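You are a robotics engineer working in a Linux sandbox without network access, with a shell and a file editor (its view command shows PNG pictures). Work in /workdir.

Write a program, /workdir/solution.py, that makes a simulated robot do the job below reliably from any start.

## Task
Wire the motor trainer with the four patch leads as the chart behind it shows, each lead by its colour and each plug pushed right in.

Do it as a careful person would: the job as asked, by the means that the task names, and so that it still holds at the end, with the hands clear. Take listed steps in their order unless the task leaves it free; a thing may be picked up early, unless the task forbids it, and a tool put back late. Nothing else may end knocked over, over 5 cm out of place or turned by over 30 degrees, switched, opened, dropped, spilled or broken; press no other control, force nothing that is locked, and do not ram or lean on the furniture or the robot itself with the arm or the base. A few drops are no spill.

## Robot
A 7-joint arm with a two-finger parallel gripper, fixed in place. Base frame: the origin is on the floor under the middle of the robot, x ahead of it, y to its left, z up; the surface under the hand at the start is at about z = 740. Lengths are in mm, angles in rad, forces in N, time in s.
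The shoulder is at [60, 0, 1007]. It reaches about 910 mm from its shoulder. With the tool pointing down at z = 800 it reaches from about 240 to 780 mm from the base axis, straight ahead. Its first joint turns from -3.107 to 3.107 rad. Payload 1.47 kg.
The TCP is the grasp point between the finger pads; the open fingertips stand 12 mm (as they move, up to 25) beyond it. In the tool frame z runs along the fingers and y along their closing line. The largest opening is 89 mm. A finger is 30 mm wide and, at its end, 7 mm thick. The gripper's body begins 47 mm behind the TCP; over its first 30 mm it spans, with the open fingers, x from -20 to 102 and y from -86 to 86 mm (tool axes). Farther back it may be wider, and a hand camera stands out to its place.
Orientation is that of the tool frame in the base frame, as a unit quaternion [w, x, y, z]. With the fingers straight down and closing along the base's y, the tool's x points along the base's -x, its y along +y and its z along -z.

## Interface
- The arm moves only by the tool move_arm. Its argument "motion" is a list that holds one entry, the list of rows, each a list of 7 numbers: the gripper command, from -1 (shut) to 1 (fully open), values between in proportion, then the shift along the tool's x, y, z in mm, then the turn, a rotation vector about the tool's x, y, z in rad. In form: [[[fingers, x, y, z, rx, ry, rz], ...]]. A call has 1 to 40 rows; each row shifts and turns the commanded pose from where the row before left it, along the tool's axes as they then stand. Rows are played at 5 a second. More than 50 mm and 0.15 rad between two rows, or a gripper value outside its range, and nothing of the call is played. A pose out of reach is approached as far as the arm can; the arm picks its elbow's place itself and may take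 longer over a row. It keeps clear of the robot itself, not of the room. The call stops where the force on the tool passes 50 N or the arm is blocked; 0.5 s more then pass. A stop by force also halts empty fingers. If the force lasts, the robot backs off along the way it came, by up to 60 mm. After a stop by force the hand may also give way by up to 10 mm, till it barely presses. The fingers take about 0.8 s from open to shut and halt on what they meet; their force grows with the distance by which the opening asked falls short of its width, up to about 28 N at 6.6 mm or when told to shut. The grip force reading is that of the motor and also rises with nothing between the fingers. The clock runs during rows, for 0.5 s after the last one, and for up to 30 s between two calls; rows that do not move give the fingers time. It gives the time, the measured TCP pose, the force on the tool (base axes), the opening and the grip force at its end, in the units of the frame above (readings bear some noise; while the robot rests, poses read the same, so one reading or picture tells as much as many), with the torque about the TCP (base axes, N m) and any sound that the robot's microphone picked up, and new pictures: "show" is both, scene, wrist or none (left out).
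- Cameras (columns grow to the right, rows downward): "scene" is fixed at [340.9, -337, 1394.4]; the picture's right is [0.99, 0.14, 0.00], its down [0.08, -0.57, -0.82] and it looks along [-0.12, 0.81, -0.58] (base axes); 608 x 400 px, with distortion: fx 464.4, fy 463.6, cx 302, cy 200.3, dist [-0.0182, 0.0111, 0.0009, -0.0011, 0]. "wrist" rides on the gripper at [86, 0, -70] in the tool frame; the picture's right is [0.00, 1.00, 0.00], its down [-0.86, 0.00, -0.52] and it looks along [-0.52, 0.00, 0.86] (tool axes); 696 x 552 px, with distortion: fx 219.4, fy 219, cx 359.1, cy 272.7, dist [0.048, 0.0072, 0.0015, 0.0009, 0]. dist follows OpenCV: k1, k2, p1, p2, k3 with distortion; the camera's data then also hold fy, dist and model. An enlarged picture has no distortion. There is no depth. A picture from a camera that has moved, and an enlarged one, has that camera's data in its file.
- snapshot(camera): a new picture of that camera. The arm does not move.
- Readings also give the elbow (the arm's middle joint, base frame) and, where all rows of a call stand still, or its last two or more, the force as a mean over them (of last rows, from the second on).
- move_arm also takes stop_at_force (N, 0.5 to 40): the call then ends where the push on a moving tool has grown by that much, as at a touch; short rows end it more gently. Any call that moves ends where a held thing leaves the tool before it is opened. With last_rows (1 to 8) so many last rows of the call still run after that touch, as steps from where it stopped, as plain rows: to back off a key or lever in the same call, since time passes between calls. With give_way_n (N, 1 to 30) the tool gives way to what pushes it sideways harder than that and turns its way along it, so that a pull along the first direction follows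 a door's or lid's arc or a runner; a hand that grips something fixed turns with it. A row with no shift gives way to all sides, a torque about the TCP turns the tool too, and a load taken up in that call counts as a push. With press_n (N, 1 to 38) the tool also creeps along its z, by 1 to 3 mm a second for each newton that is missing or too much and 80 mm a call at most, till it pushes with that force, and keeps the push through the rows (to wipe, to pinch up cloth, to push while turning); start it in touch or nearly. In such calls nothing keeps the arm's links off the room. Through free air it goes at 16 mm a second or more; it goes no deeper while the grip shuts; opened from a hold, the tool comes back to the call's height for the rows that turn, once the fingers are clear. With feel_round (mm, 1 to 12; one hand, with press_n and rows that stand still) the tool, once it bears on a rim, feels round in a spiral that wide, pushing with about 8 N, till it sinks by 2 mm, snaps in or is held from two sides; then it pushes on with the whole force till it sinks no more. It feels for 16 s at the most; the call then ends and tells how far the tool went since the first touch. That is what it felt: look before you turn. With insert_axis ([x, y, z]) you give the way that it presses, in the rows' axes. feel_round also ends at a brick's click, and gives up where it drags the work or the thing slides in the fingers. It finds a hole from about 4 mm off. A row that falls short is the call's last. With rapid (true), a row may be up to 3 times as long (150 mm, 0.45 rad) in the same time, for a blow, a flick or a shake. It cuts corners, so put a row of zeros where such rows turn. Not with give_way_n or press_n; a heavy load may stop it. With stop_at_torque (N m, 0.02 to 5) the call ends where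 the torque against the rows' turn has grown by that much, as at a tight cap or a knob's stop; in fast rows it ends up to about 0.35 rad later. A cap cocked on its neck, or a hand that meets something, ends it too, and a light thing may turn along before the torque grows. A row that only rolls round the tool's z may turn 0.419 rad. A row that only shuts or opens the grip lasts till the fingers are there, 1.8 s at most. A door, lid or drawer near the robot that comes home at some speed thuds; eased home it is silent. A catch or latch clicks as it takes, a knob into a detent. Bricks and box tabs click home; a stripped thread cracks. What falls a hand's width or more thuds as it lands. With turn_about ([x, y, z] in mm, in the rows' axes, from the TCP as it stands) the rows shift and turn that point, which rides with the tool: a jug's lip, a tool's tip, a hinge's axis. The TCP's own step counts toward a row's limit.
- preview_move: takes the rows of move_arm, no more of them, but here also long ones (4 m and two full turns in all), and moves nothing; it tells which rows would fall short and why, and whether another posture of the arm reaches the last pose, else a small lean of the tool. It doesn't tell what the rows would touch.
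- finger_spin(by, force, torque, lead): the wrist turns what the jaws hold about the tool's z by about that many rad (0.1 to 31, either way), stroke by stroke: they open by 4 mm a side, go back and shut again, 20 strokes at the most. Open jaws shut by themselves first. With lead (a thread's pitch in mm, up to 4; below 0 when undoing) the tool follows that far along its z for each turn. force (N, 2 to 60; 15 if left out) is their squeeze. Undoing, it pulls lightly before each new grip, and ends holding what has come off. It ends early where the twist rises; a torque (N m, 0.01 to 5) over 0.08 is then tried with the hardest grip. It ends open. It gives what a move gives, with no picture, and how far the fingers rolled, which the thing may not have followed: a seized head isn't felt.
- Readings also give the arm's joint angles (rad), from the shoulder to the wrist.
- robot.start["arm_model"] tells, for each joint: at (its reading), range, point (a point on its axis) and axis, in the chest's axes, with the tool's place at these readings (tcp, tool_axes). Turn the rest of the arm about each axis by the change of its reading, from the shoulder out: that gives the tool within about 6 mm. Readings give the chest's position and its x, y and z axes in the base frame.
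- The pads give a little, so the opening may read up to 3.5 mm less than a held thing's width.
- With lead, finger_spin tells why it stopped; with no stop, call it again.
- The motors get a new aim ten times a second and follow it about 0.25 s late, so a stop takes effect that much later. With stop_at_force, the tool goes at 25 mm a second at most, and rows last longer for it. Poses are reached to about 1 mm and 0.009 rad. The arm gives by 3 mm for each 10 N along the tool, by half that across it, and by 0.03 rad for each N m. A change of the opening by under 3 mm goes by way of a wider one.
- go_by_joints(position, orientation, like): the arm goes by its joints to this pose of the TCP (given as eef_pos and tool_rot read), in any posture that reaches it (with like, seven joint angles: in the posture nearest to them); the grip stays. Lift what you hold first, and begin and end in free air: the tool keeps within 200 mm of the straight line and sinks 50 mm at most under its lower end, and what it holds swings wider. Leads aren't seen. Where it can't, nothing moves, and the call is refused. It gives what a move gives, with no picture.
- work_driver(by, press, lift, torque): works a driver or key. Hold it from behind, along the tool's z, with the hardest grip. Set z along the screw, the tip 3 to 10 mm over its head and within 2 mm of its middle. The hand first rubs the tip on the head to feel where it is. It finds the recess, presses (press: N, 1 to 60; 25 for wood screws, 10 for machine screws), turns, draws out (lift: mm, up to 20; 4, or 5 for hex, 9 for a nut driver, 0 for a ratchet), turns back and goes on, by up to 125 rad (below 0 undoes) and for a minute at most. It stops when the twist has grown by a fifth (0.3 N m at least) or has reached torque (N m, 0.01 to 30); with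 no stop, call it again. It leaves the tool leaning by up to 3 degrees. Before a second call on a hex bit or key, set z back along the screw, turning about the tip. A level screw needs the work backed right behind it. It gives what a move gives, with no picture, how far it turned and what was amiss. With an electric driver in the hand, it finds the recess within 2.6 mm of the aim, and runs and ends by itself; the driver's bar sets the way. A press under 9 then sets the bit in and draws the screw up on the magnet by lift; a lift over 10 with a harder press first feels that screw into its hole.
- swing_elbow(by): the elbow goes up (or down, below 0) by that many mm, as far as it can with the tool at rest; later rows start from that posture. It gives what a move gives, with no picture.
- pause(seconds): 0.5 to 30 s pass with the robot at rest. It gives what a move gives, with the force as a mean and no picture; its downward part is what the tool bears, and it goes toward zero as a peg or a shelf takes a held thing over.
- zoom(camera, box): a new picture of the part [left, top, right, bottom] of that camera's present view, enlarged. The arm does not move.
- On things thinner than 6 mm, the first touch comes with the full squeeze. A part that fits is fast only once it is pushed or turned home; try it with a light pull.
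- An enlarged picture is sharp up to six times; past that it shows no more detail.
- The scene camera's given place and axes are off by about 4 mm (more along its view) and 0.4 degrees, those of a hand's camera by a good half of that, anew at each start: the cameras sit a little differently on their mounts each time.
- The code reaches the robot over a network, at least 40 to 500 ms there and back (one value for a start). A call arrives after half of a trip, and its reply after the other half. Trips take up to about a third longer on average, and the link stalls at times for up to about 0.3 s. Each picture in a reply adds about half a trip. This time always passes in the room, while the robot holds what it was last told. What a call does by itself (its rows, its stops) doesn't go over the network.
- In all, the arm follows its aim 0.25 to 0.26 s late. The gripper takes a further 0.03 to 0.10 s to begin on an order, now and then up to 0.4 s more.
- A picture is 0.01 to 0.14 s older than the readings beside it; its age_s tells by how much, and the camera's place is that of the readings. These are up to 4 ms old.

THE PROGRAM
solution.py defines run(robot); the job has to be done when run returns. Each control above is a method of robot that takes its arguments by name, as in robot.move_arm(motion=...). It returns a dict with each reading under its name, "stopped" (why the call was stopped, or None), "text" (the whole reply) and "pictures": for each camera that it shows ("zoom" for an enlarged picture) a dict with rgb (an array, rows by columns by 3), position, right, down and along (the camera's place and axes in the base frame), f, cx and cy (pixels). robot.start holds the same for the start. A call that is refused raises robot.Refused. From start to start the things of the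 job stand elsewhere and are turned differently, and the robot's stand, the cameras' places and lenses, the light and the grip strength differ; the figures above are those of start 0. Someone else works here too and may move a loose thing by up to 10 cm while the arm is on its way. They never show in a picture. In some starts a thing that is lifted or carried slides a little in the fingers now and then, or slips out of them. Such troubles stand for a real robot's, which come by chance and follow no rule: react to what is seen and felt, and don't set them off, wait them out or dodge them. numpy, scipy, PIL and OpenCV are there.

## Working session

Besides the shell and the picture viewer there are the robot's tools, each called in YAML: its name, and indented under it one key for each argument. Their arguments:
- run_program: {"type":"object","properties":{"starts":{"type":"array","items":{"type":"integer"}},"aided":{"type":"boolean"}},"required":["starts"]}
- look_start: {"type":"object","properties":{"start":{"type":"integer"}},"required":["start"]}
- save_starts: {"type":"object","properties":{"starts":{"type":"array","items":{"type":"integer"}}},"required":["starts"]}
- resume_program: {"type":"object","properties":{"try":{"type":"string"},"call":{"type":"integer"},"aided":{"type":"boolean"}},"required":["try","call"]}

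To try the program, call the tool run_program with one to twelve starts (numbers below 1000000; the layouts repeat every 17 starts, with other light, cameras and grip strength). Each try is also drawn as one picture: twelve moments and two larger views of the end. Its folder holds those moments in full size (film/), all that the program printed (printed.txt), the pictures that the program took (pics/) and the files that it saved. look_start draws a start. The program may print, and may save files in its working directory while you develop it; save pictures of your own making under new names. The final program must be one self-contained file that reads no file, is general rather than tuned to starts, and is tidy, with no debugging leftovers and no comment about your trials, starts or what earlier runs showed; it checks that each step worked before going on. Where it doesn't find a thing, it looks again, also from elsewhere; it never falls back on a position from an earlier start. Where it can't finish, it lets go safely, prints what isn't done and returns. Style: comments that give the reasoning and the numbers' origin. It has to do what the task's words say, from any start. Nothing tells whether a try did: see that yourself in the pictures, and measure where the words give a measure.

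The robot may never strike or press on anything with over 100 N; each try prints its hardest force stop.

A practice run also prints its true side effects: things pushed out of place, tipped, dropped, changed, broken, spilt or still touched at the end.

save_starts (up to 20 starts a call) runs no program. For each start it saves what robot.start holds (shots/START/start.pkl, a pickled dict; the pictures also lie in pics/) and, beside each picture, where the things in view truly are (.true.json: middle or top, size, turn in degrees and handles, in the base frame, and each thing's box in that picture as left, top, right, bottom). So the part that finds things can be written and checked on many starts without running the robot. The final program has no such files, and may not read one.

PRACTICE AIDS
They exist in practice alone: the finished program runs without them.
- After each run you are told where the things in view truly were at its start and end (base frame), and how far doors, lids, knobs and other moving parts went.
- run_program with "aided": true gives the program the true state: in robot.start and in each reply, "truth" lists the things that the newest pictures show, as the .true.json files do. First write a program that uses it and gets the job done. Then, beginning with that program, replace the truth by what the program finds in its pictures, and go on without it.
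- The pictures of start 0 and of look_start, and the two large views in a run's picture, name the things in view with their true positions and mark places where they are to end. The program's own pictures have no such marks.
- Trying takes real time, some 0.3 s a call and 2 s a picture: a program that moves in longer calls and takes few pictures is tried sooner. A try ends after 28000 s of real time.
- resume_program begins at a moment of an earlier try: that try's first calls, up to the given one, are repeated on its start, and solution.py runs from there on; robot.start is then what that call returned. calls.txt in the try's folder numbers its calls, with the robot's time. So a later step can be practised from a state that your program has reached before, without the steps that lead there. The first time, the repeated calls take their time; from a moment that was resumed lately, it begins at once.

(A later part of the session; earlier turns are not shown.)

```bash
cd /workdir && cat src/d_plan.py src/e_arm.py
```

```text
# ---------------------------------------------------------------- planning
# The leads lie across each other, and a plugged-in one hangs in a loop over the rest. They are
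# taken one by one, in the order that tangles least. Poses are arrays (..., 3): x, y, heading.

SPOTS = np.array([(x, y, heading) for x in range(-280, 281, 20) for y in range(-75, -240, -32)
                  for heading in (-0.5, 0, 0.5)], float)
HANGING_Z = 11.0                # higher than a cable that lies across another
PINNED = 0.25                   # a crossing at a cable's middle gives 0.5, see Survey.pinned
TUG_POINTS = 20                 # of a cable, 8 mm apart: a plug is drawn by its own half


def pose_of(plug):
    return np.array([*plug.at[:2], plug.heading])


def socket_pose(socket):
    return np.array([SOCKET_X[socket], -BODY_HALF, 0.0])


def beside(pose, right, ahead):
    """The point so far to the right of a pose and ahead of it."""
    cos, sin = np.cos(pose[..., 2]), np.sin(pose[..., 2])
    return pose[..., :2] + np.stack([right * cos - ahead * sin, right * sin + ahead * cos], -1)


def room(pose, points, length=15.0, opening=OPENING):
    """The gap between the open fingers at a plug's pose and the nearest of points (..., n, 2)."""
    offsets = points[..., :2] - beside(pose, 0, -GRIP_BACK)[..., None, :]
    cos, sin = np.cos(pose[..., 2:]), np.sin(pose[..., 2:])
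    across = offsets[..., 0] * cos + offsets[..., 1] * sin
    along = offsets[..., 1] * cos - offsets[..., 0] * sin
    return np.maximum(np.abs(across) - opening / 2 - 7, np.abs(along) - length).min(-1, initial=99)


def shortfall(gap, wanted):
    """0 for a gap as wide as wanted, rising to 1 for none."""
    return np.clip(1 - gap / wanted, 0, 1)


def open_place(pose, hanging):
    """The nearest pose over which none of these points hang, for the fingers and a plug."""
    offsets = np.stack(np.meshgrid(*[np.arange(-48, 49, 3)] * 2), -1).reshape(-1, 2)
    places = np.c_[beside(pose, *offsets.T), np.full(len(offsets), pose[2])]
    too_near_face = places[:, 1] > max(pose[1], -45 - 80 * abs(np.sin(pose[2])))
    costs = (np.linalg.norm(offsets, axis=1) / 30 + 9 * too_near_face
             + 4 * shortfall(room(places, hanging, opening=SHUT), 5)
             + 1.5 * shortfall(room(places, hanging, 40, opening=SHUT), 3))
    return places[costs.argmin()]


def passes_over(points, start, ends):
    """For each of the ends (n, 2 or 3), whether the straight way there crosses the points."""
    way = start[:2] + np.multiply.outer(np.linspace(0, 1, 50), ends[:, :2] - start[:2])
    return cKDTree(points[:, :2]).query(way)[0].min(0) < 5


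def loop_between(left, right):
    """Points (..., 40, 2) of a smooth curve of the cable's length that joins two plugs."""
    t, k = np.linspace(0, 1, 40)[:, None], np.arange(6)
    weights = np.array([1, 5, 10, 10, 5, 1]) * t ** k * (1 - t) ** (5 - k)
    left, right = np.broadcast_arrays(left, right)
    depth = np.full(left.shape[:-1], 100.0)
    for _ in range(6):
        curve = weights @ np.stack([beside(pose, 0, SLEEVE_END - share * depth) for pose, share in (
            (left, 0), (left, 0.6), (left, 1), (right, 1), (right, 0.6), (right, 0))], -2)
        length = np.linalg.norm(np.diff(curve, axis=-2), axis=-1).sum(-1)
        depth = np.maximum(depth + 0.7 * (CABLE_LENGTH - length), 10)
    return curve


def strain(left, right):
    """The cost, in moves, of putting a lead's plugs at two poses.

    The cable bends no tighter than about 30 mm radius. Where such bends and the straight
    between them take over 200 mm of it, it begins to swing the other plug round and drag it;
    where the plugs pass each other, it twists.
    """
    reach = beside(right, -30, SLEEVE_END) - beside(left, 30, SLEEVE_END)
    needed = np.linalg.norm(reach, axis=-1) + 30 * (np.pi + right[..., 2] - left[..., 2])
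    mean = (left[..., 2] + right[..., 2]) / 2
    passing = -15 - reach[..., 0] * np.cos(mean) - reach[..., 1] * np.sin(mean)
    return np.minimum((np.maximum(needed - 200, 0) / 45) ** 2 + (np.maximum(passing, 0) / 15) ** 2, 5)


def cost_of_hook(sockets, other_sockets):
    """Two leads that are hooked together end up the tauter, the farther apart they belong."""
    (left, right), (other_left, other_right) = SOCKET_X[sockets], SOCKET_X[other_sockets]
    return max(0, other_left - right, left - other_right) / 45


def hand_heading(arm, pose, side):
    """The heading nearest to a plug's that the hand can take there, wound to this side."""
    # The last joint ends 0.4 rad past the bearing when wound to the right; to the left,
    # where the robot's body keeps the elbow from helping, it ends at the bearing.
    turns = np.arange(-0.4 if side < 0 else 0, 3, 0.01) * side
    headings = arm.bearing(pose) + turns
    # The hand's body comes lower than the boxes' tops: 20 mm ahead, 102 behind, 80 aside.
    extent = np.maximum(20 * np.cos(headings), -102 * np.cos(headings)) + 80 * np.abs(np.sin(headings))
    overlap = np.maximum(extent + 4 + beside(pose, 0, -GRIP_BACK)[1], 0)
    return wrap(headings[(np.abs(wrap(headings - pose[2])) + overlap).argmin()])


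def outline(plug):
    """Points round a plug, from its sleeve to its pin."""
    half_widths = {-26: 3, -20: 4, -14: 6, -7: 6, 0: 6, 7: 6, 14: 6, 20: 2, 26: 2, 32: 2}
    points = np.array([(side * half, y, 0) for y, half in half_widths.items() for side in (-1, 1)])
    return plug.at + points @ turn(plug.heading, plug.pitch).T


class Lead:
    """A lead's two plugs and sockets, left (0) and right (1), and what lies round it."""

    def __init__(self, arm, survey, colour, wiring):
        self.arm, self.survey, self.colour, self.wiring = arm, survey, colour, wiring
        self.sockets = sockets = wiring[colour]
        first, *rest = survey.plugs(colour)
        second = rest[0] if rest else self.hidden_plug(first)
        if first.socket in sockets:
            in_order = first.socket == sockets[0]
        else:
            ahead = forward(first.heading) + forward(second.heading)
            in_order = np.cross(second.at - first.at, ahead)[2] > 0
        self.plugs = [first, second] if in_order else [second, first]
        self.hidden_end = None if rest else int(in_order)
        self.poses = [pose_of(plug) for plug in self.plugs]
        self.goals = [socket_pose(socket) for socket in sockets]
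        self.free_ends = [end for end in (0, 1) if self.plugs[end].socket != sockets[end]]
        self.loop = loop_between(*self.goals)
        self.points = survey.points[colour]
        self.others = np.vstack([survey.points[other] for other in COLOURS if other != colour])
        # A spot needs room for the fingers, and for the pin and the sleeve to lie flat.
        self.spot_costs = (1 + 3 * shortfall(room(SPOTS, self.others, 38), 14)
                           + shortfall(room(SPOTS, self.others[self.others[:, 2] > 18], 60), 8)
                           + 0.3 * np.abs(SPOTS[:, 2]) + 9 * ~arm.reaches(SPOTS)
                           + 9 * (SPOTS[:, 2] - arm.bearing(SPOTS) > 0.4))

    def hidden_plug(self, partner):
        """A plug that does not show must be about where its cable is last seen."""
        before, last = self.survey.cable(partner)[[-3, -1]]
        heading = heading_of(last - before)
        return Plug(self.colour, last - SLEEVE_END * forward(heading), heading)

    def round_about(self, end, cable_points=5):
        """The points of all leads, but for this plug and the first part of its cable."""
        plug = self.plugs[end]
        own = np.vstack([outline(plug), self.survey.cable(plug)[:cable_points]])
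        apart = cKDTree(own[:, :2]).query(self.points[:, :2])[0] > 8
        return np.vstack([self.others, self.points[apart]])

    def on_top(self, end):
        """The colours of the leads that lie on a plug's cable."""
        return [other for other in COLOURS
                if other != self.colour and self.survey.pinned(self.plugs[end], other) > PINNED]

    def hook_costs(self, end, places):
        """The cost of carrying a plug to its socket from each of the places, over such leads."""
        return sum((passes_over(self.survey.points[other], self.goals[end], places)
                    * cost_of_hook(self.sockets, self.wiring[other]) for other in self.on_top(end)),
                   np.zeros(len(places)))

    def hemmed_in(self, end):
        """Whether the hand can't get at a plug: for another plug, the trainer or the distance."""
        plug, pose = self.plugs[end], self.poses[end]
        askew = min(abs(wrap(hand_heading(self.arm, pose, side) - pose[2])) for side in (-1, 1))
        if end == self.hidden_end or askew > MOST_ASKEW or not self.arm.reaches(pose, REACH):
            return True
        return any(room(pose, outline(other), opening=TIGHT_OPENING) < 0
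                   for other in self.survey.plugs()
                   if other is not plug and other.at[2] > plug.at[2] - 8)

    @staticmethod
    def strain(end, pose, partner):
        return strain(partner, pose) if end else strain(pose, partner)

    def costs_of_spots(self, end):
        """A cable follows when it is pulled, but buckles when its plug is moved backward.
        Carried over a lead that lies on its cable, a plug is pulled back by that lead."""
        x, y, _ = pose = self.poses[end]
        hooks = sum(passes_over(self.survey.points[other], pose, SPOTS) for other in self.on_top(end))
        return (self.spot_costs + np.maximum(y - 20 - SPOTS[:, 1], 0) / 40 + 3 * hooks
                + 9 * (np.hypot(SPOTS[:, 0] - x, SPOTS[:, 1] - y) < 35))

    def spot_near(self, end, point, further_costs=0):
        costs = (self.spot_costs + self.strain(end, SPOTS, self.poses[1 - end]) + further_costs
                 + np.linalg.norm(SPOTS[:, :2] - point[:2], axis=1) / 80)
        return SPOTS[costs.argmin()]

    def next_move(self, grip_costs, detour_cost):
        """(end, spot) to begin the cheapest way in: straight to the socket, with no spot, or,
        where the cable is too short for that, by way of one or two spots on the bench."""
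        if len(self.free_ends) == 1:
            return self.free_ends[0], None
        options = []
        for end in (0, 1):
            partner, partner_goal = self.poses[1 - end], self.goals[1 - end]
            straight = self.strain(end, self.goals[end], partner)
            second_spot = (self.strain(end, SPOTS[:, None], SPOTS) + self.costs_of_spots(1 - end)
                           + self.strain(end, self.goals[end], SPOTS)).min(1)
            detours = (self.costs_of_spots(end) + self.strain(end, SPOTS, partner) + detour_cost
                       + np.minimum(self.strain(end, SPOTS, partner_goal), second_spot))
            options += [(grip_costs[end] / 2 + straight, end, None),
                        (grip_costs[end] / 2 + detours.min(), end, SPOTS[detours.argmin()])]
        return min(options, key=lambda option: option[0])[1:]

    def cable_grip(self, end, tries):
        """The best place to take a plug by its cable, as (cost, the hand's pose, height).

        It is near the plug, but past a lead that the plug would hook, and has room for the
        fingers. Each try grips farther back.
        """
        plug = self.plugs[end]
        cable = self.survey.cable(plug)[:TUG_POINTS]
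        near, options = self.round_about(end, TUG_POINTS + 3), []
        hook = self.hook_costs(end, plug.at[None])[0]
        crossing = max((np.argmax(self.survey.layering(plug, other) > PINNED)
                        for other in self.on_top(end)
                        if cost_of_hook(self.sockets, self.wiring[other])), default=0)
        for i in range(1, len(cable) - 1):
            for way in (cable[i - 1] - cable[i + 1], cable[i + 1] - cable[i - 1]):
                along = np.array([*cable[i, :2], heading_of(way)])
                grip = np.array([*along[:2], hand_heading(self.arm, along, -1)])
                cost = (abs(i - 1 - 2 * tries) / 10 + 4 * abs(wrap(grip[2] - along[2]))
                        + 5 * shortfall(room(grip, near, opening=CABLE_OPENING) + 5, 10))
                cost += abs(grip[2]) / 6 + hook * (i <= crossing) + 9 * ~self.arm.reaches(grip)
                options.append((cost, grip, cable[i, 2]))
        return min(options, key=lambda option: option[0])

    def tug_goal(self, end, grip):
        """Where the hand has to draw the cable for its plug to come into the open. It turns
        no more than it must, since that would kink the cable."""
        pose = self.poses[end]
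        shifts, away = SPOTS[:, :2] - pose[:2], grip[:2] - pose[:2]
        places = grip[:2] + shifts
        barred = (np.abs(places) > np.subtract(FREE_BENCH, 20)).any(1) | (places[:, 1] > -90)
        if self.plugs[1 - end].socket is not None:
            # The rest of the cable has to reach its socket, with 40 mm to spare for bends.
            rest = CABLE_LENGTH - (np.linalg.norm(away) + SLEEVE_END) - 40
            barred |= np.linalg.norm(places - beside(self.poses[1 - end], 0, SLEEVE_END), axis=1) > rest
        spot = self.spot_near(end, pose, 9 * barred + self.hook_costs(end, SPOTS)
                              + 2 * passes_over(self.others[self.others[:, 2] > 14], grip, places)
                              + 4 * shortfall(shifts @ away / np.linalg.norm(away), 45))
        goal = grip + (*(spot - pose)[:2], 0)
        return np.array([*goal[:2], hand_heading(self.arm, goal, -1)])

    def body_grip_cost(self, end):
        """Hanging cables are easily eased aside by 15 mm, but not where they leave a sleeve."""
        pose, near = self.poses[end], self.round_about(end)
        push = np.linalg.norm(open_place(pose, near[near[:, 2] > HANGING_Z]) - pose)
        stiff = near[(near[:, 2] > SOCKET_Z - 12) & (near[:, 1] > -62)]
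        return (max(push - 15, 0) / 8 + 2.5 * (room(pose, stiff) < -4) + 5 * self.hemmed_in(end)
                + self.hook_costs(end, pose[None])[0])

    def best_grip(self, end, history):
        """(cost, whether by its cable) of the better way to take hold of a plug."""
        plug = self.plugs[end]
        by_body, by_cable = history.failures(plug, False), history.failures(plug, True)
        if plug.socket is not None:
            return 2 * by_body, False
        return min((self.body_grip_cost(end) + 2 * by_body, False),
                   (1.2 + self.cable_grip(end, by_cable)[0] + 2 * by_cable, True))


def cost_of_order(survey, early, late):
    """How much harder the job gets, in moves, if one lead is plugged in before another."""
    # Lifting a lead drags along one that lies on it, and hooks it.
    pinned = max(survey.pinned(early.plugs[end], late.colour) for end in early.free_ends)
    cost = 4.5 * pinned + (pinned > PINNED) * cost_of_hook(early.sockets, late.sockets)
    for end in early.free_ends:
        cost += 2 * shortfall(room(early.poses[end], late.points), 3)
    left, right = SOCKET_X[early.sockets]
    for end in late.free_ends:
        x, y, _ = pose = late.poses[end]
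        # A loop is easy to push aside where it hangs high and slack, 75 to 125 mm out.
        cost += shortfall(room(pose, early.loop) + 5, 15) * (1 if -125 < y < -75 else 1.5)
        within = left < x < right and y > early.loop[:, 1].min()
        # A plug that is lifted out of a loop hooks it, and the farther it goes, the tighter.
        cost += within * max(0, left - late.goals[end][0], late.goals[end][0] - right) / 45
    return cost


class History:
    """What has been tried, so that a move that does not work is not simply repeated."""

    def __init__(self):
        self.begun = None                        # the colour of the lead last moved
        self.failed = []                         # (plug as it lay, whether taken by its cable)
        self.detours = Counter()                 # by colour
        self.depths = defaultdict(list)          # by socket: readings of its plug when home

    def failures(self, plug, by_cable):
        return sum(old.colour == plug.colour and np.linalg.norm(old.at - plug.at) < 20
                   for old, way in self.failed if way == by_cable)

    def is_home(self, plug):
        """A plug that has not passed the socket's spring stands 4.5 mm proud. A survey is off
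        by up to 2 mm, with the light on the plug, but by the same amount each time."""
        depths, depth = self.depths[plug.socket], plug.at[1] + BODY_HALF
        return depth > (np.median(depths) if depths else 0) - 2.25

    def note_home(self, plug):
        self.depths[plug.socket].append(plug.at[1] + BODY_HALF)


def unhooking(survey, leads, history):
    """The move that parts two loose leads that are hooked together and would end up taut.

    The plug whose cable passes first over the other lead and then under it is lifted back
    over that lead, to between its plugs. The other lead then lies on top.
    """
    for lead, other in permutations(leads, 2):
        if (cost_of_hook(lead.sockets, other.sockets) and len(other.free_ends) == 2
                and not history.detours[lead.colour]):
            for end in lead.free_ends:
                layering = np.round(survey.layering(lead.plugs[end], other.colour))
                over, under = np.flatnonzero(layering < 0), np.flatnonzero(layering > 0)
                if len(over) and len(under) and over[0] < min(under[0], len(layering) / 3):
                    middle = (other.poses[0] + other.poses[1])[:2] / 2
                    off_middle = np.linalg.norm(SPOTS[:, :2] - middle, axis=1)
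                    return lead, end, lead.spot_near(end, middle, off_middle / 15)
    return None


def plan(survey, leads, history):
    """The next move as (lead, end, spot). A lead that is begun is finished first, if it can be."""
    before = {pair: cost_of_order(survey, *pair) for pair in permutations(leads, 2)}
    grip_costs = {lead: {end: lead.best_grip(end, history)[0] for end in lead.free_ends}
                  for lead in leads}
    lead = min(permutations(leads), key=lambda order: (
        1.5 * min(grip_costs[order[0]].values()) - 5 * (order[0].colour == history.begun)
        + sum(before[pair] for pair in combinations(order, 2))))[0]
    history.begun = lead.colour
    return lead, *lead.next_move(grip_costs[lead], max(history.detours[lead.colour] - 1, 0))


# ---------------------------------------------------------------- the arm

REACH = 720.0                   # from the shoulder, fingers down, by the robot's data
GENTLE = 6.0                    # N: well over the noise, under the 9 N that pull a plug out
STILL = np.zeros(6)


class Arm:
    """The robot's calls and readings, in the bench frame."""

    def __init__(self, robot):
        self.robot, self.reading = robot, robot.start
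        self.frame = Frame()
        self.gap = 89.0                          # the opening last asked for
        self.side = 1 if robot.start["joint angles"][6] > 0 else -1      # see unwind()
        self.clicks = 0                          # how often a plug was heard to snap home
        self.mount_error = np.zeros(6)           # of the wrist camera: shift, rotation vector

    @property
    def at(self):
        return self.frame.local(self.reading["eef_pos"])

    @property
    def axes(self):
        in_base = Rotation.from_quat(np.roll(self.reading["tool_rot"], -1)).as_matrix()
        return self.frame.axes.T @ in_base

    @property
    def shoulder(self):
        return self.frame.local((60, 0, 1007))

    def bearing(self, point):
        """The heading from the shoulder to a point."""
        return heading_of(np.asarray(point)[..., :2] - self.shoulder[:2])

    def reaches(self, point, reach=REACH - 30):
        return np.linalg.norm(np.asarray(point)[..., :2] - self.shoulder[:2], axis=-1) < reach

    def winding(self, point, axes):
        """The hand's heading, counted without a jump over the range of the last joint."""
        middle = self.bearing(point) + self.side * np.pi / 2
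        return middle + wrap(heading_of(-axes[:, 0]) - middle)

    def play(self, steps, **options):
        """Play rows of (shift, turn) in the tool's axes; tells whether they all ran."""
        rows = [[self.gap / 44.5 - 1] + [float(v) for v in step] for step in steps]
        for first in range(0, len(rows), 40):
            self.reading = self.robot.move_arm(motion=[rows[first:first + 40]], **options)
            self.clicks += "snap" in str(self.reading.get("heard"))
            if self.reading["stopped"]:
                return False
        return True

    def move(self, point, axes=None, step=40.0, **options):
        """Go straight to a pose, by at most `step` mm a row; tells whether it got there."""
        if not self.reaches(point, REACH + 40):
            raise Trouble("the place is out of reach")
        start = now = self.axes
        axes = start if axes is None else axes
        shift = np.asarray(point, float) - self.at
        swing = self.winding(point, axes) - self.winding(self.at, start)
        tilt = Rotation.from_matrix((turn(swing) @ start).T @ axes).as_rotvec()
        count = int(max(np.linalg.norm(shift) / step, np.linalg.norm([swing, *tilt]) / 0.12)) + 1
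        steps = []
        for share in np.arange(1, count + 1) / count:
            then = turn(share * swing) @ start @ Rotation.from_rotvec(share * tilt).as_matrix()
            steps.append(np.r_[shift @ now / count, Rotation.from_matrix(now.T @ then).as_rotvec()])
            now = then
        # Still rows let the arm settle; a picture is up to 0.14 s older than its pose.
        ran = self.play(steps + [STILL] * (2 if "show" in options else 1), **options)
        return ran and np.linalg.norm(self.at - point) < 15       # at full stretch it falls short

    def ease_to(self, point, axes, step=40.0):
        """A move that stops at a touch. It can end some millimetres off; a second one mends that."""
        arrived = self.move(point, axes, step, stop_at_force=GENTLE)
        if arrived and np.linalg.norm(self.at - point) > 1.2:
            self.move(point, axes, step, stop_at_force=GENTLE)
        return arrived

    def look(self, point, heading, lean=0.0):
        """A wrist picture from a pose, with the TCP's reading."""
        if not self.move(point, hand_axes(heading, lean), show="wrist"):
            self.play([STILL] * 2, show="wrist")
        return self.reading["pictures"]["wrist"], self.reading["eef_pos"]

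    def grip(self, gap):
        self.gap = gap
        self.play([STILL] * 2)
        return self.reading["finger_gap"]

    def wrist_view(self, picture, tcp, frame=None, mount_error=None):
        """A wrist picture, placed by the TCP's reading and the camera's calibrated mount."""
        frame = frame or self.frame
        error = self.mount_error if mount_error is None else mount_error
        tool = View.as_given(picture, frame).axes @ CAMERA_AXES.T
        return View(picture, frame.local(tcp) + tool @ (CAMERA_AT + error[:3]),
                    tool @ Rotation.from_rotvec(error[3:]).as_matrix() @ CAMERA_AXES)

    def unwind(self, side):
        """Take the plain posture, upper arm forward, with the last joint wound to this side.

        With the camera toward the robot, the last joint is half a turn from its zero, and can
        get there from either end of its range. From the negative end (-1) the hand can turn
        freely to the right, from the positive end (1) to the left. The change is made high
        over the bench, where the camera can swing round, and 430 mm from the shoulder, where
        the upper arm can stand upright, so that the tool swings least.
        """
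        bearing = self.bearing((0, 0))
        point = self.shoulder * (1, 1, 0) + 430 * forward(bearing) + 230 * UP
        self.move(point, hand_axes(bearing + 0.3 * self.side))
        if self.reading["joint angles"][1] < -0.2:
            self.reading = self.robot.swing_elbow(by=150)
        axes = self.frame.axes @ hand_axes(bearing + 0.25)
        azimuth, aside = wrap(self.frame.heading + bearing + np.pi / 2), 0.5 * (side < 0)
        self.reading = self.robot.go_by_joints(
            position=self.frame.base(point).tolist(),
            orientation=np.roll(Rotation.from_matrix(axes).as_quat(), 1).tolist(),
            like=[float(azimuth - 3 * aside), 0.1 + aside, 3.5 * aside, 2.2, -aside, 1.2, 2.8 * side])
        self.side = side
        self.move(point + 80 * forward(bearing))                 # the upper arm leans forward

    def keep_posture(self):
        """Near the robot the elbow may pass over the shoulder, or round behind it. The first
        or the third joint would then end before the far sockets are reached."""
        joints = self.reading["joint angles"]
        if self.side > 0 or joints[1] < 0 or not -1 < joints[2] < 2.3:
            self.unwind(-1)
```

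```bash
cd /workdir && cat src/f_job.py; cat src/z_dbg.py; cat f.sh
```

```text
# ---------------------------------------------------------------- handling a plug

# TCP heights. The shut fingertips stand 25 mm beyond the TCP.
GRIP_Z = 26.5                   # tips 1.5 mm over the bench
CARRY_Z = 88.0                  # tips and a held plug pass over the plugged-in leads
HOVER_Z = 118.0                 # a plug under the fingers shows in front of their tips
LOOK_Z = 190.0                  # tips pass over the motor, which stands 135 mm high
FIRM = 22.0                     # N: twice what a straight plug needs to snap home
SHUT = 2.0                      # an opening too narrow for a cable


def grip_point(pose, z):
    return np.array([*beside(pose, 0, -GRIP_BACK), z])


def look_again(arm, plug, heading):
    """The plug as it lies now, seen from just above it: someone may have moved it."""
    view = arm.wrist_view(*arm.look(grip_point(pose_of(plug), HOVER_Z), heading))
    seen, fit = PlugFit([Overhead(view, WHOLE_BENCH)], plug.colour, plug.at).refine(
        np.array([*plug.at, plug.heading, plug.pitch]), free=(0, 1, 3))
    shift = np.linalg.norm(seen.at - plug.at)
    print('  again', np.round(seen.at - plug.at, 1), round(fit, 2)) #DBG
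    if fit < GOOD_FIT / 2 or shift > 8:
        raise Trouble("the plug is no longer where it was")
    return seen if shift > 2.5 and fit > 0.7 else plug


def grasp(arm, pose, top, z, opening, near):
    """Shut the fingers at a pose and TCP height z, on a thing that is `top` mm high.

    To trap no other cable, they go down shut, where none hangs, and then move over the thing
    and open. That eases hanging cables aside with the fingers' outsides. Returns the way
    back up, as TCP points.
    """
    hanging = near[:, 2] > max(top - 2, HANGING_Z)
    place, axes = open_place(pose, near[hanging]), hand_axes(pose[2])
    print('  down', np.round((place - pose) @ turn(pose[2]))[:2].astype(int)) #DBG
    over = GRIP_Z + top + 1
    way = [grip_point(place, CARRY_Z), grip_point(place, over), grip_point(pose, over)]
    way = way[:2] if np.allclose(place, pose) else way
    print('  room', round(room(pose, near), 1), 'z', round(z, 1), 'open', round(opening)) #DBG
    if not (arm.move(way[0], axes) and all(arm.ease_to(point, axes) for point in way[1:])):
        raise Trouble("the fingers met something on their way")
    # A cable that is eased aside may take the thing along, so the fingers open wider, if
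    # they have the room, and follow it when a tip comes down on it.
    right = turn(pose[2])[:, 0]
    aside = right * np.sign(np.round(right[:2] @ (pose - place)[:2]))
    arm.grip(opening + 8 * (aside.any() and room(pose, near[~hanging], opening=opening + 8) > 2))
    for shift in (0, 6, 12) if aside.any() else (0,):
        if shift:
            arm.ease_to(grip_point(pose, over + 2) + shift * aside, axes)
        arm.ease_to(grip_point(pose, z) + shift * aside, axes, step=3)
        if arm.at[2] < z + 5:
            break
    else:
        raise Trouble("something lies under the fingertips")
    arm.grip(0)
    print('  gap', arm.reading["finger_gap"], 'z', round(arm.at[2], 1)) #DBG
    return way[:1] if len(way) == 2 else way[::-1]


def holds_plug(arm):
    """The body is 12 mm across its flats and 16 across its corners."""
    return 10 < arm.reading["finger_gap"] < 17


def carry(arm, point, heading, lean=0.0):
    arrived = arm.move(point, hand_axes(heading, lean), stop_at_force=GENTLE)
    if not holds_plug(arm):
        raise Trouble("the plug slipped out")
    if not arrived:
        raise Trouble("the lead is caught")


def lower(arm, z):
    """Lower what is held until the TCP is at z, or until it rests on something."""
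    point = (*arm.at[:2], max(z, GRIP_Z))
    if not arm.move(point, stop_at_force=GENTLE / 2) and arm.at[2] > point[2] + 12:
        arm.move(point, stop_at_force=GENTLE)


def let_go(arm):
    """Open and rise. A bent cable can stay wedged between the pads, so they then shut to feel
    for it. If it is there, it is laid down again and they open wider."""
    z = arm.at[2]
    for opening in (max(arm.gap, OPENING), 45, 70):
        arm.grip(opening)
        risen = arm.move((*arm.at[:2], max(z + 25, HOVER_Z)), stop_at_force=GENTLE)
        if risen and arm.grip(0) < SHUT:
            arm.gap = SHUT
            return
        print('  still held', risen, arm.reading["finger_gap"]) #DBG
        lower(arm, z + 10)
    raise Trouble("a lead hangs on the hand")


def look_in_hand(arm, colour):
    wrist = arm.robot.start["pictures"]["wrist"]
    column, row = round(wrist["cx"]), round(wrist["cy"])
    picture = arm.robot.zoom(camera="wrist", box=[column - 98, row - 35, column + 98, row + 120])
    view = arm.wrist_view(picture["pictures"]["zoom"], arm.reading["eef_pos"])
    hand = arm.axes @ hand_axes(0).T
    return Held(View(view.picture, (view.at - arm.at) @ hand, hand.T @ view.axes), colour)


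def press(arm):
    """Feel round for the hole, if the pin is not in it yet, and push the plug right in."""
    arm.play([STILL] * 3, press_n=FIRM, feel_round=6, insert_axis=arm.axes[1].tolist())


def plug_in(arm, colour, socket, drop):
    """Put the held plug, its middle `drop` mm below the TCP, into a socket."""
    hole = np.array([SOCKET_X[socket], 0, SOCKET_Z])
    before = hole + (0, -PIN_TIP - GRIP_BACK - 19, drop)       # clear even if the plug has slid
    carry(arm, (*before[:2], CARRY_Z), 0)
    carry(arm, before, 0)
    measure, clicks = ("height", -drop), arm.clicks
    for _ in range(3):
        *tip, pitch = look_in_hand(arm, colour).pose(*measure)
        if pitch > 0.06:
            # Something of its colour behind the sleeve has the same look as a raised pin.
            carry(arm, before + (20, 0, 25), 0)
            *tip, pitch = min([(*tip, pitch), look_in_hand(arm, colour).pose(*measure)],
                              key=lambda pose: pose[2])
        print('  held', np.round(tip, 1), round(pitch, 2), measure[0]) #DBG
        if not (-0.5 < pitch < 0.25 and 28 < tip[0] < 54):
            raise Trouble("the plug has slid too far in the fingers")
        # The hand leans so that the pin is level.
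        lean = -pitch * (abs(pitch) > 0.04)
        touching = hole - turn(0, lean) @ (0, *tip)
        carry(arm, touching - (0, 12, 0), 0, lean)
        arm.move(touching + (0, 20, 0), hand_axes(0, lean), step=2, stop_at_force=GENTLE / 2)
        depth = arm.at[1] - touching[1]
        print('  touch', np.round(arm.at - touching, 1)) #DBG
        # The pin meets the face at depth 0, rubs in the hole from about 4 on and is home at
        # 18. A plug that has slid along the line of sight touches the face sooner or later.
        if depth > -4:
            press(arm)
            print('  push', np.round(arm.at - touching, 1), arm.clicks - clicks) #DBG
            if arm.clicks == clicks and arm.at[1] - touching[1] > max(depth + 4, 10):
                # The pin is in but binds. Let go, the plug straightens itself in the hole.
                arm.grip(OPENING)
                arm.grip(0)
                if not holds_plug(arm):
                    raise Trouble("the plug slipped out")
                press(arm)
                print('REGRIP', np.round(arm.at - touching, 1), arm.clicks - clicks) #DBG
            if arm.clicks > clicks or arm.at[1] - touching[1] > 16:
                return
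        measure = ("reach", tip[0] - depth)
        arm.move((arm.at[0], before[1], arm.at[2]), stop_at_force=FIRM)
    raise Trouble("the pin did not find the hole")


def move_plug(arm, lead, end, spot):
    """Take a lead's plug to a spot on the bench or, with no spot, into its socket."""
    plug, near = lead.plugs[end], lead.round_about(end)
    heading = hand_heading(arm, lead.poses[end], -1)
    if abs(wrap(heading - plug.heading)) > MOST_ASKEW:
        # Wound to the left the hand reaches no socket, so it only lays the plug straight.
        arm.unwind(1)
        heading = hand_heading(arm, lead.poses[end], 1)
        spot = lead.spot_near(end, lead.goals[end] if spot is None else spot)
    if plug.socket is None:
        plug = look_again(arm, plug, heading)
    pose = np.array([*plug.at[:2], heading])
    # A plug that lies askew to the hand needs a wider opening, and the pads then turn it.
    askew = 38 * abs(np.sin(plug.heading - heading))
    opening = askew + (OPENING if room(pose, near, opening=OPENING + askew) > 2 else TIGHT_OPENING)
    height = PLUG_RADIUS if plug.at[2] < 7 else plug.at[2]
    # The fingertips stay over a cable that lies on the bench beside the plug.
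    z = GRIP_Z + max(height - 7, 4 * (room(pose, near, opening=opening) < 1))
    top = height + PLUG_RADIUS + 20 * abs(np.sin(plug.pitch))
    way_up = grasp(arm, pose, top, z, opening, near)
    if not holds_plug(arm):
        raise Trouble("the fingers did not close on the plug")
    drop = arm.at[2] - height
    try:
        if plug.socket is not None:
            arm.move(arm.at - (0, 30, 0), stop_at_force=FIRM)
            way_up = [(*arm.at[:2], CARRY_Z)]
        for point in way_up:
            carry(arm, point, heading)
        if spot is None:
            plug_in(arm, lead.colour, lead.sockets[end], drop)
        else:
            carry(arm, grip_point(spot, CARRY_Z), hand_heading(arm, spot, arm.side))
            lower(arm, drop + PLUG_RADIUS + 0.5)
    except (Trouble, arm.robot.Refused):
        if arm.reading["finger_gap"] > SHUT:
            spot = lead.spot_near(end, (arm.at[:2] + pose[:2]) / 2)
            if arm.move((*arm.at[:2], CARRY_Z), stop_at_force=GENTLE):
                arm.move(grip_point(spot, CARRY_Z), hand_axes(hand_heading(arm, spot, arm.side)),
                         stop_at_force=GENTLE)
            lower(arm, drop + PLUG_RADIUS + 0.5)
        raise


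def draw_out(arm, lead, end, tries):
    """Draw a plug that the fingers can't get round into the open, by its cable."""
    _, grip, height = lead.cable_grip(end, tries)
    goal = lead.tug_goal(end, grip)
    print('  tug', np.round(grip, 1), round(height), np.round(goal, 1)) #DBG
    arm.move(grip_point(grip, HOVER_Z), hand_axes(grip[2]))
    # On the bench a cable's middle is 2.5 mm high, so the tips go down as far as they can.
    grasp(arm, grip, height + 4, GRIP_Z - 1 + max(height - 7, 0), CABLE_OPENING,
          lead.round_about(end, TUG_POINTS + 3))
    if arm.reading["finger_gap"] < SHUT:
        raise Trouble("the fingers did not close on the cable")
    # High enough for the tips to pass over plugs, low enough for the plug to slide under loops.
    z = max(arm.at[2], GRIP_Z + 15)
    drawn = (arm.move(grip_point(grip, z), stop_at_force=GENTLE)
             and arm.move(grip_point(goal, z), hand_axes(goal[2]), stop_at_force=GENTLE))
    lower(arm, GRIP_Z + 2)
    if not drawn:
        raise Trouble("the lead is caught")


def press_home(arm, lead, end):
    """Push a plug right in that seems to stand proud; tells whether it went any deeper."""
    pose, clicks = lead.poses[end], arm.clicks
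    arm.move(grip_point(pose, HOVER_Z), hand_axes(0))
    grasp(arm, pose, SOCKET_Z + PLUG_RADIUS, GRIP_Z + SOCKET_Z - PLUG_RADIUS, OPENING,
          lead.round_about(end))
    if not holds_plug(arm):
        raise Trouble("the fingers did not close on the plug")
    y = arm.at[1]
    press(arm)
    return arm.clicks > clicks or arm.at[1] > y + 3


# ---------------------------------------------------------------- the job

# Three staggered rows, so that cables of any direction are seen from different sides.
LOOK_POINTS = np.array([(-200, -5), (-230, -190), (-80, -115), (80, -115), (230, -190), (200, -5),
                        (0, -5)], float)
MOST_MOVES = 32                 # four for each plug


def look_round(arm, shift=(0, 0)):
    shots = []
    arm.keep_posture()
    for point in LOOK_POINTS + shift:
        while not arm.reaches(point):
            point -= (10 * np.sign(point[0] - arm.shoulder[0]), 5)
        # Square to the face, as far as the last joint allows.
        shots.append(arm.look((*point, LOOK_Z), min(0, arm.bearing(point) + 0.2)))
    arm.keep_posture()
    return shots


def locate_trainer(arm):
    """The rough bench frame. If the start's pictures don't give it, the arm moves round at
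    its height, out of the scene camera's way, and looks outward itself."""
    for heading in (None, -1.6, -0.8, 0.0, -1.2, -2.4):
        if heading is not None:
            point = arm.shoulder * (1, 1, 0) + 450 * forward(heading) + arm.at[2] * UP
            arm.move(point, hand_axes(heading + 0.3 * arm.side, 0.3), show="both")
        for camera in ("scene", "wrist"):
            frame = find_trainer(View.as_given(arm.reading["pictures"][camera], Frame()))
            if frame:
                return frame
    raise Trouble("the trainer is nowhere to be seen")


def measure_sockets(arm):
    """Calibrate on views from near, far and aslant; returns those that serve for a survey."""
    for shift in np.array([(0, 0, 0), (40, -20, 0), (-40, -30, 0)]):
        shots = [arm.look(shift + point, *angles) for point, *angles in (
            ((0, -185, LOOK_Z), 0), ((90, -70, 125), -0.5, 0.4), ((-130, -70, 125), 0, 0.4),
            ((-190, -70, 125), -0.6))]
        arm.frame = find_trainer(View.as_given(shots[2][0], Frame()), arm.frame) or arm.frame
        overhead_shots = look_round(arm, shift[:2])
        if calibrate(arm, shots + overhead_shots):
            return overhead_shots
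    raise Trouble("the sockets could not be measured")


def look_at_chart(arm):
    for point in ((0, -10, 330), (-90, -20, 300), (90, -20, 360), (0, -80, 280)):
        wiring = read_chart(arm.wrist_view(*arm.look(point, 0, 0.95)))
        if wiring:
            return wiring
    raise Trouble("the chart could not be read")


def survey_leads(arm, shots):
    """A survey from these shots or, if it lacks a plug, a better one from other places."""
    best = Survey([Overhead(arm.wrist_view(*shot)) for shot in shots])
    for shift, area in (((45, -40), FREE_BENCH), ((-45, -60), WHOLE_BENCH)):
        if len(best.plugs()) < 2 * len(COLOURS):
            again = Survey([Overhead(arm.wrist_view(*shot), area) for shot in look_round(arm, shift)])
            best = max(best, again, key=lambda survey: len(survey.plugs()))
    return best


def make_move(arm, survey, leads, history):
    """Do the one thing that is due next."""
    proud = [(lead, end, None) for lead in leads for end in (0, 1) if end not in lead.free_ends
             and not history.is_home(lead.plugs[end])]
    unplugged = [lead for lead in leads if lead.free_ends]
    if unplugged:
        lead, end, spot = unhooking(survey, unplugged, history) or plan(survey, unplugged, history)
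    else:
        lead, end, spot = proud[0]
    plug, by_cable = lead.plugs[end], lead.best_grip(end, history)[1]
    print(' MOVE', lead.colour, np.round(lead.plugs[end].at), round(lead.plugs[end].heading, 2), round(lead.plugs[end].pitch, 2), '->', lead.sockets[end] if spot is None else spot) #DBG
    # A failure counts only while the plug lies there, so it can be noted beforehand.
    tries = history.failures(plug, by_cable)
    history.failed.append((plug, by_cable))
    try:
        if not unplugged:
            if not press_home(arm, lead, end):
                history.depths.pop(plug.socket)                # it was home, and only looks proud
                history.note_home(plug)
        elif by_cable:
            draw_out(arm, lead, end, tries)
        else:
            move_plug(arm, lead, end, spot)
            history.failed.pop()
            history.detours[lead.colour] += spot is not None
    except (Trouble, arm.robot.Refused) as trouble:
        print(f"{lead.colour} lead: {trouble}")
    finally:
        let_go(arm)


def wire_up(arm, wiring, shots):
    """Survey and move in turn; returns the (colour, socket)s that are not right in the end."""
    history = History()
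    for move in range(MOST_MOVES + 1):
        survey = survey_leads(arm, shots)
        wrong = [(colour, socket) for colour in COLOURS for socket in wiring[colour]]
        for plug in survey.plugged.values():
            if (plug.colour, plug.socket) in wrong and history.is_home(plug):
                wrong.remove((plug.colour, plug.socket))
                history.note_home(plug)
        leads = [Lead(arm, survey, colour, wiring) for colour in dict(wrong)
                 if survey.plugs(colour)]
        if not leads or move == MOST_MOVES:
            return wrong
        make_move(arm, survey, leads, history)
        shots = look_round(arm)


def run(robot):
    arm = Arm(robot)
    try:
        arm.frame = locate_trainer(arm)
        arm.gap = SHUT
        arm.unwind(-1)
        wiring = look_at_chart(arm)
        wrong = wire_up(arm, wiring, measure_sockets(arm))
        arm.move((0, -60, 320))                                    # well clear of the work
    except (Trouble, robot.Refused) as trouble:
        print(f"Not done: the trainer is not fully wired, because {trouble}.")
        return
    for colour, socket in wrong:
        box = next(name for name, left, right in BOXES if left < SOCKET_X[socket] < right)
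        print(f"Not done: no {colour} plug is seen right in {box} {SOCKET_NAMES[socket]}.")
    if not wrong:
        print("All four leads are plugged in as the chart shows.")


# ======== DEBUG HOOKS
import pickle, builtins, traceback; np.set_printoptions(suppress=True)
LOG=open('log.txt','w'); REC=[]; ARM=[]; BRIEF=[]
def print(*a):
    t=' '.join(str(x) for x in a); LOG.write((f"[{ARM[0].reading['t']:.0f} c{ARM[0].robot.n}] " if ARM else '')+t+'\n'); LOG.flush()
    if not t.startswith(' '): BRIEF.append(t)
class Spy:
    def __init__(s,r): s.r=r; s.start=r.start; s.Refused=r.Refused; s.n=0; s.truth=[]
    def __getattr__(s,k):
        def f(**kw):
            o=getattr(s.r,k)(**kw); s.n+=1
            if any('out of reach' in q for q in o): print('  SHORT',np.round(o['joint angles'],1))
            if o.get('stopped') and kw.get('stop_at_force',0)!=3 and 'press_n' not in kw: print('  stopped',o['stopped'][:60],o.get('contact_force'))
            if o.get('heard') and o['heard']!='snap': print('  heard',o['heard'])
            if k=='go_by_joints': print('  joints',np.round(o['joint angles'],1))
            if k=='zoom':
                a=ARM[0]; tr=None
                P=[t for t in o.get('truth',[]) if 'plug' in t['name']]
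                if P:
                    t=min(P,key=lambda t:np.linalg.norm(a.frame.local(t['centre'])-a.at+20*UP)); tr=(a.frame.local(t['centre']),t)
                    print('  inhand',np.round(tr[0]-a.at,1),t.get('tilt'),'gap',a.reading['finger_gap'])
                REC.append(('zoom',s.n,a.at,a.axes,a.reading['eef_pos'],tr))
            if o.get('truth'): s.truth=getattr(s,'truth',[])[-6:]+[o['truth']]
            if 'wrist' in o.get('pictures',{}): REC.append(('wrist',s.n,o.get('eef_pos')))
            return o
        return f
_Arm=Arm
def Arm(r): a=_Arm(r); ARM.append(a); return a
_Survey=Survey
def Survey(*r):
    s=_Survey(*r); a=ARM[0]; a.last=len(s.plugged)
    REC.append(('survey',a.robot.n,a.frame.origin,a.frame.heading,a.mount_error,s.points,[tuple(p) for p in s.loose],[tuple(p) for p in s.plugged.values()],getattr(a.robot,'truth',None)))
    print(' survey',sum(r[0]=='survey' for r in REC)-1,':',len(s.loose),'in',' '.join(f'{k}{p.colour[:3]}{p.at[1]+15:.1f}' for k,p in sorted(s.plugged.items())),'|',' '.join(f'{p.colour[:3]}{f:.2f}' for p,f in getattr(s,'dbg',[])))
    if len(s.loose)+len(s.plugged)!=8: BRIEF.append(f'SEEN {len(s.loose)}+{len(s.plugged)}')
    return s
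def _wrap(f,tag):
    def g(arm,lead,end,*r):
        BRIEF.append(lead.colour[:3]+(tag or (f'{lead.sockets[end]}' if r[0] is None else '-p'))); return f(arm,lead,end,*r)
    return g
move_plug,draw_out,press_home=_wrap(move_plug,''),_wrap(draw_out,'-TUG'),_wrap(press_home,'-PRESS')
MOST_MOVES=18
_run=run
def run(robot):
    try: _run(Spy(robot))
    except Exception: print(traceback.format_exc()[-700:])
    pickle.dump(REC,open('rec.pkl','wb')); builtins.print('; '.join(BRIEF)[-900:],'END',getattr(ARM[0],'last',0))
f () { sh lg.sh $1 $2 $3 | sed 's/again [^;]*; //; s/; down \[0 0\]//; s/ open 21//; s/ height//g; s/\. / /g; s/\.\]/]/g; s/\[ /[/g; s/\(\] [0-9]*\) gap [0-9.]*/\1/g'; }
```

```bash
cd /workdir && ls; cat lg.sh; . ./f.sh; f 025 0 4 2>&1 | cut -c1-260 | head -120
```

```text
build.sh
core.py
crop.py
dev.py
ed.py
f.sh
f1.py
f2.py
geo.py
lg.sh
lib0.py
mkres.py
mont.py
pics
rs.py
runs
shots
solution.py
src
src_010
src_014
src_015
start0
sv.py
tmp
# compact log: lg.sh run from to
sed -e 's/ |.*//' -e 's/stopped stopped in row/stop r/; s/: the force on the tool changed by as much a*//' -e 's/np.float64//' -e 's/  */ /g' -e 's/\(\.[0-9]\)[0-9]\{3,\}/\1/g' runs/$1/log.txt | awk '/SHORT/{if(s++>0)next} !/SHORT/{s=0} {if($0!~/survey/){sub(/^\[[0-9]* c[0-9]*\] /,"");printf "; %s",$0}else printf "\n%s",$0}' | sed -n "$((${2:-0}+2)),$((${3:-99}+2))p"; echo
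sed: can't read runs/025/log.txt: No such file or directory
```

```bash
cd /workdir && ls runs | tail -12; . ./f.sh; for r in $(ls runs | grep '^025' | grep -E '88|85'); do echo == $r; f $r 0 20 2>&1 | cut -c1-330; done
```

```text
022_start69
022_start71
022_start72
022_start73
022_start74
023_start66
024_start66
025_start84
025_start85
025_start88
025_start90
025_start91
== 025_start85
[37 c15] survey 0 : 8 in ; INJ-left blue; joints [0.9 -0.1 0.1 2.2 0 1.1 2.9]; room 12.0 z 26.5 open 34; stop r 6 [0.7, -0.1, 0.2]; gap 11.9 z 29.3; joints [-0.6 0.6 1.9 2.1 -0.6 1.3 -2.9]
[98 c40] survey 1 : 8 in ; MOVE red [66 -87 5] 0.06 -0.02 -> [20 -75 0]; room 12.2 z 26.5; gap 12.1 z 27.0
[144 c60] survey 2 : 8 in ; MOVE blue [-41 -107 7] 0.75 -0.1 -> [0 -75 0]; tug [80.1 -219.7 -1.4] 3 [201.3 -251.3 -1.4]; room 4.5 z 25.5 open 15; gap 3.5 z 25.7
[193 c81] survey 3 : 8 in ; MOVE blue [46 -189 6] 1.2 0.05 -> 6; joints [0.9 -0.1 0.1 2.2 0 1.1 2.9]; room -8.8 z 30.5 open 18; gap 12.1 z 30.9; joints [-0.6 0.6 1.9 2.1 -0.6 1.3 -2.9]
[261 c106] survey 4 : 8 in ; MOVE blue [118 -74 6] 0.02 -0.05 -> [20 -107 0]; room -0.1 z 26.5 open 18; gap 11.8 z 25.7
[307 c126] survey 5 : 8 in ; MOVE black [-184 -110 5] 0.45 0.02 -> 2; room 46.9 z 26.5; gap 12.0 z 26.6; inhand [-0.3 8.3 -20.3] 90; held [38.8 -20.6] -0.0; touch [0.3 5.7 -0.1]; push [-0.8 18.9 1 ] 1
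[360 c150] survey 6 : 7 in 2bla1.2; MOVE black [-98 -56 5] 0.19 -0.02 -> 4; room 25.7 z 26.5; gap 12.1 z 25.5; inhand [-0.5 7.8 -19 ] 90; held [38.5 -19.3] 0.01; touch [-0.8 1.6 -0.6]; push [-0.2 19 0.8] 1
[412 c174] survey 7 : 6 in 2bla0.9 4bla0.8; MOVE yellow [247 -60 5] 0.6 -0.04 -> 8; room 40.2 z 26.5 open 37; gap 12.0 z 26.0; inhand [-0.1 9.8 -19.3] 90; held [39.4 -20.2] -0.01; touch [-0.1 5.3 -0.4]; push [-0.5 19 0.6] 1
[465 c197] survey 8 : 5 in 2bla0.3 4bla0.9 8yel-1.1; MOVE yellow [159 -93 5] -0.11 -0.01 -> 5; tug [161.8 -176.1 0.3] 3 [123 -222.6 0.3]; room 4.0 z 25.5 open 15; gap 3.1 z 26.5
[509 c218] survey 9 : 5 in 2bla0.5 4bla0.9 8yel-0.8; MOVE yellow [155 -118 6] 0.2 -0.01 -> 5; tug [161.5 -153.4 0.2] 6 [87 -206.1 0.2]; room 9.2 z 25.5 open 15; gap 6.0 z 25.7
[554 c239] survey 10 : 5 in 2bla0.6 4bla0.6 8yel-1.0; MOVE yellow [73 -173 6] 0.74 -0.04 -> 5; room 12.3 z 26.5 open 28; gap 12.0 z 26.8; inhand [-0.4 10.2 -19.5] 87; held [40.9 -21.4] -0.02; touch [-0.1 5.1 0.2]; push [-0.6 19.5 -1 ] 1
[614 c263] survey 11 : 4 in 2bla0.2 4bla0.4 5yel-1.2 8yel-1.2; MOVE blue [137 -97 5] -0.11 -0.02 -> 7; down [-9 15]; room 2.6 z 26.5; gap 12.1 z 26.7; inhand [0.4 7.8 -20.2] 91; held [38.6 -20.5] 0.01; touch [-0.3 5.9 -0.1]; push [-0.5 19.4 0.7] 1
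[679 c291] survey 12 : 3 in 2bla0.5 4bla0.5 5yel-0.9 7blu0.2 8yel-0.9; MOVE red [14 -138 5] 0.62 -0.0 -> [-100 -75 0.5]; room 3.5 z 26.5; gap 12.2 z 26.7
[727 c311] survey 13 : 3 in 2bla0.5 4bla0.6 5yel-1.3 7blu0.2 8yel-0.7; MOVE red [35 -76 6] 0.19 -0.09 -> 3; down [12 0]; room -10.7 z 30.5 open 18; gap 12.0 z 30.8; inhand [0.3 8.6 -24.2] 86; held [40.2 -27 ] -0.07; touch [-0 4.8 -0.9]; push [-0.2 20.2 -0 ] 1
[787 c340] survey 14 : 2 in 2bla0.6 3red-0.2 4bla0.6 5yel-0.7 7blu0.2 8yel0.4; MOVE red [-100 -79 6] 0.46 -0.03 -> 1; room 19.2 z 26.5; gap 11.9 z 26.5; inhand [0 8.2 -19.7] 89; held [38.5 -20.4] 0.0; touch [-0.9 2.8 0.1]; push [-0.2 18.4 0.5] 1
[836 c364] survey 15 : 1 in 1red0.4 2bla0.6 3red-0.1 4bla0.6 5yel-0.8 7blu0.1 8yel0.3; MOVE blue [14 -99 5] 0.72 -0.01 -> 6; tug [37.5 -126.9 0.6] 6 [63.4 -198.5 0.6]; down [0 -18]; room 5.4 z 25.5 open 15; gap 3.5 z 26.4
[879 c384] survey 16 : 1 in 1red0.0 2bla0.8 3red-0.2 4bla0.8 5yel-0.5 7blu0.2 8yel0.6; MOVE blue [23 -180 5] 1.15 0.02 -> 6; room 39.4 z 26.5 open 38; gap 12.3 z 26.8; inhand [-0.1 9.5 -20.2] 91; held [40.1 -20.7] 0.0; touch [-0 6.1 -0.2]; push [-0 18.9 0.9] 1
[933 c409] survey 17 : 0 in 1red0.1 2bla0.1 3red-0.1 4bla0.8 5yel-0.3 6blu0.4 7blu0.3 8yel0.3; All four leads are plugged in as the chart shows.
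== 025_start88
[42 c18] survey 0 : 8 in ; INJ-left blue; joints [0 -0.1 0.2 2.2 0 1.1 2.9]; room 36.2 z 26.5 open 34; gap 12.2 z 27.0; joints [-1.5 0.7 1.9 2.1 -0.6 1.3 -2.9]
[105 c44] survey 1 : 8 in ; MOVE red [-30 -51 5] -0.02 -0.03 -> 3; room 47.7 z 26.5; gap 11.8 z 26.0; inhand [0.3 8.2 -19.9] 89; held [39.2 -20.4] -0.01; touch [-0.9 1.3 -1.3]; push [-0.6 18.5 0.2] 1
[152 c68] survey 2 : 7 in 3red0.0; MOVE red [-122 -49 5] -0.24 -0.01 -> 1; room 22.4 z 26.5; gap 11.9 z 25.9; inhand [-0 7 -20.5] 89; held [38.2 -20 ] -0.0; touch [-0.2 3.1 -0.4]; push [-0.6 18.2 0.6] 1
[202 c92] survey 3 : 6 in 1red-0.2 3red0.2; MOVE blue [30 -137 5] 1.2 0.0 -> 6; joints [0.1 -0.1 0.1 2.2 0 1.1 2.9]; room 13.7 z 26.5; gap 12.2 z 26.1; SHORT [-0.8 -0.2 0.9 2.2 0.2 1.1 2.7]; joints [-1.5 0.7 1.9 2.1 -0.6 1.3 -2.9]
[270 c119] survey 4 : 6 in 1red0.0 3red-0.1; MOVE blue [59 -72 5] 0.06 -0.05 -> 6; room 46.5 z 26.5; gap 12.0 z 27.0; inhand [0.2 8.1 -20.8] 89; held [39.4 -21.9] -0.03; touch [-0.3 4.7 -0.3]; push [-1.1 17.9 -0.3] 1
[324 c142] survey 5 : 5 in 1red0.2 3red0.1 6blu0.5; MOVE blue [151 -52 5] 0.01 -0.03 -> 7; room 45.3 z 26.5; gap 11.9 z 27.0; inhand [0.3 7.6 -21 ] 90; held [39 -21.7] -0.02; touch [-0.4 5.3 -0.8]; push [-0.8 19 0.1] 1
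[372 c165] survey 6 : 4 in 1red0.2 3red0.2 6blu0.4 7blu0.7; MOVE yellow [52 -194 5] -0.24 -0.02 -> [0 -107 0.5]; room 47.5 z 26.5; gap 11.6 z 26.3
[419 c185] survey 7 : 4 in 1red0.2 3red0.0 6blu0.9 7blu0.9; MOVE yellow [2 -108 5] -0.01 -0.02 -> 5; room 30.7 z 26.5; gap 11.9 z 26.6; inhand [-0 7.2 -20.7] 90; held [38.5 -20.8] -0.01; touch [0.3 2.5 -0.2]; push [-0.7 18.1 0.6] 1
[470 c209] survey 8 : 3 in 1red0.2 3red-0.1 5yel-0.9 6blu0.4 7blu1.5; MOVE yellow [158 -202 5] -1.44 0.08 -> 8; room 36.7 z 26.5; gap 11.9 z 26.7; inhand [0.2 8.5 -20.7] 90; held [39.6 -21.5] -0.02; touch [-0.3 5.9 -0.8]; push [-0.4 18.7 0.5] 1
[526 c232] survey 9 : 2 in 1red-0.3 3red0.2 5yel-1.3 6blu0.3 7blu0.6 8yel-0.6; MOVE black [-211 -133 4] -0.54 -0.03 -> [-120 -75 -0.5]; down [-3 -6]; room -3.1 z 30.5 open 18; gap 12.0 z 30.3
[576 c256] survey 10 : 2 in 1red-0.1 3red0.2 5yel-1.0 6blu0.5 7blu0.6 8yel-0.7; MOVE black [-286 -79 7] 0.24 -0.02 -> 2; room 48.1 z 26.9; gap 11.7 z 27.2; inhand [-0.3 10.3 -20.9] 90; held [39.3 -20.8] -0.03; touch [-0.5 4.5 0.4]; push [-0.2 16.9 1 ] 1
[634 c280] survey 11 : 1 in 1red0.1 2bla1.5 3red-0.2 5yel-1.2 6blu0.4 7blu0.6 8yel-0.9; MOVE black [-105 -68 5] 0.04 -0.03 -> 4; room 12.0 z 26.5; gap 12.1 z 27.3; inhand [0.1 7.2 -21.5] 89; held [38.4 -21.9] -0.02; touch [-0.2 3.5 -0.3]; push [-1.2 18.7 0.7] 1
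[684 c303] survey 12 : 0 in 1red-0.3 2bla1.3 3red-0.2 4bla1.3 5yel-0.9 6blu0.3 7blu0.8 8yel-1.1; All four leads are plugged in as the chart shows.
```

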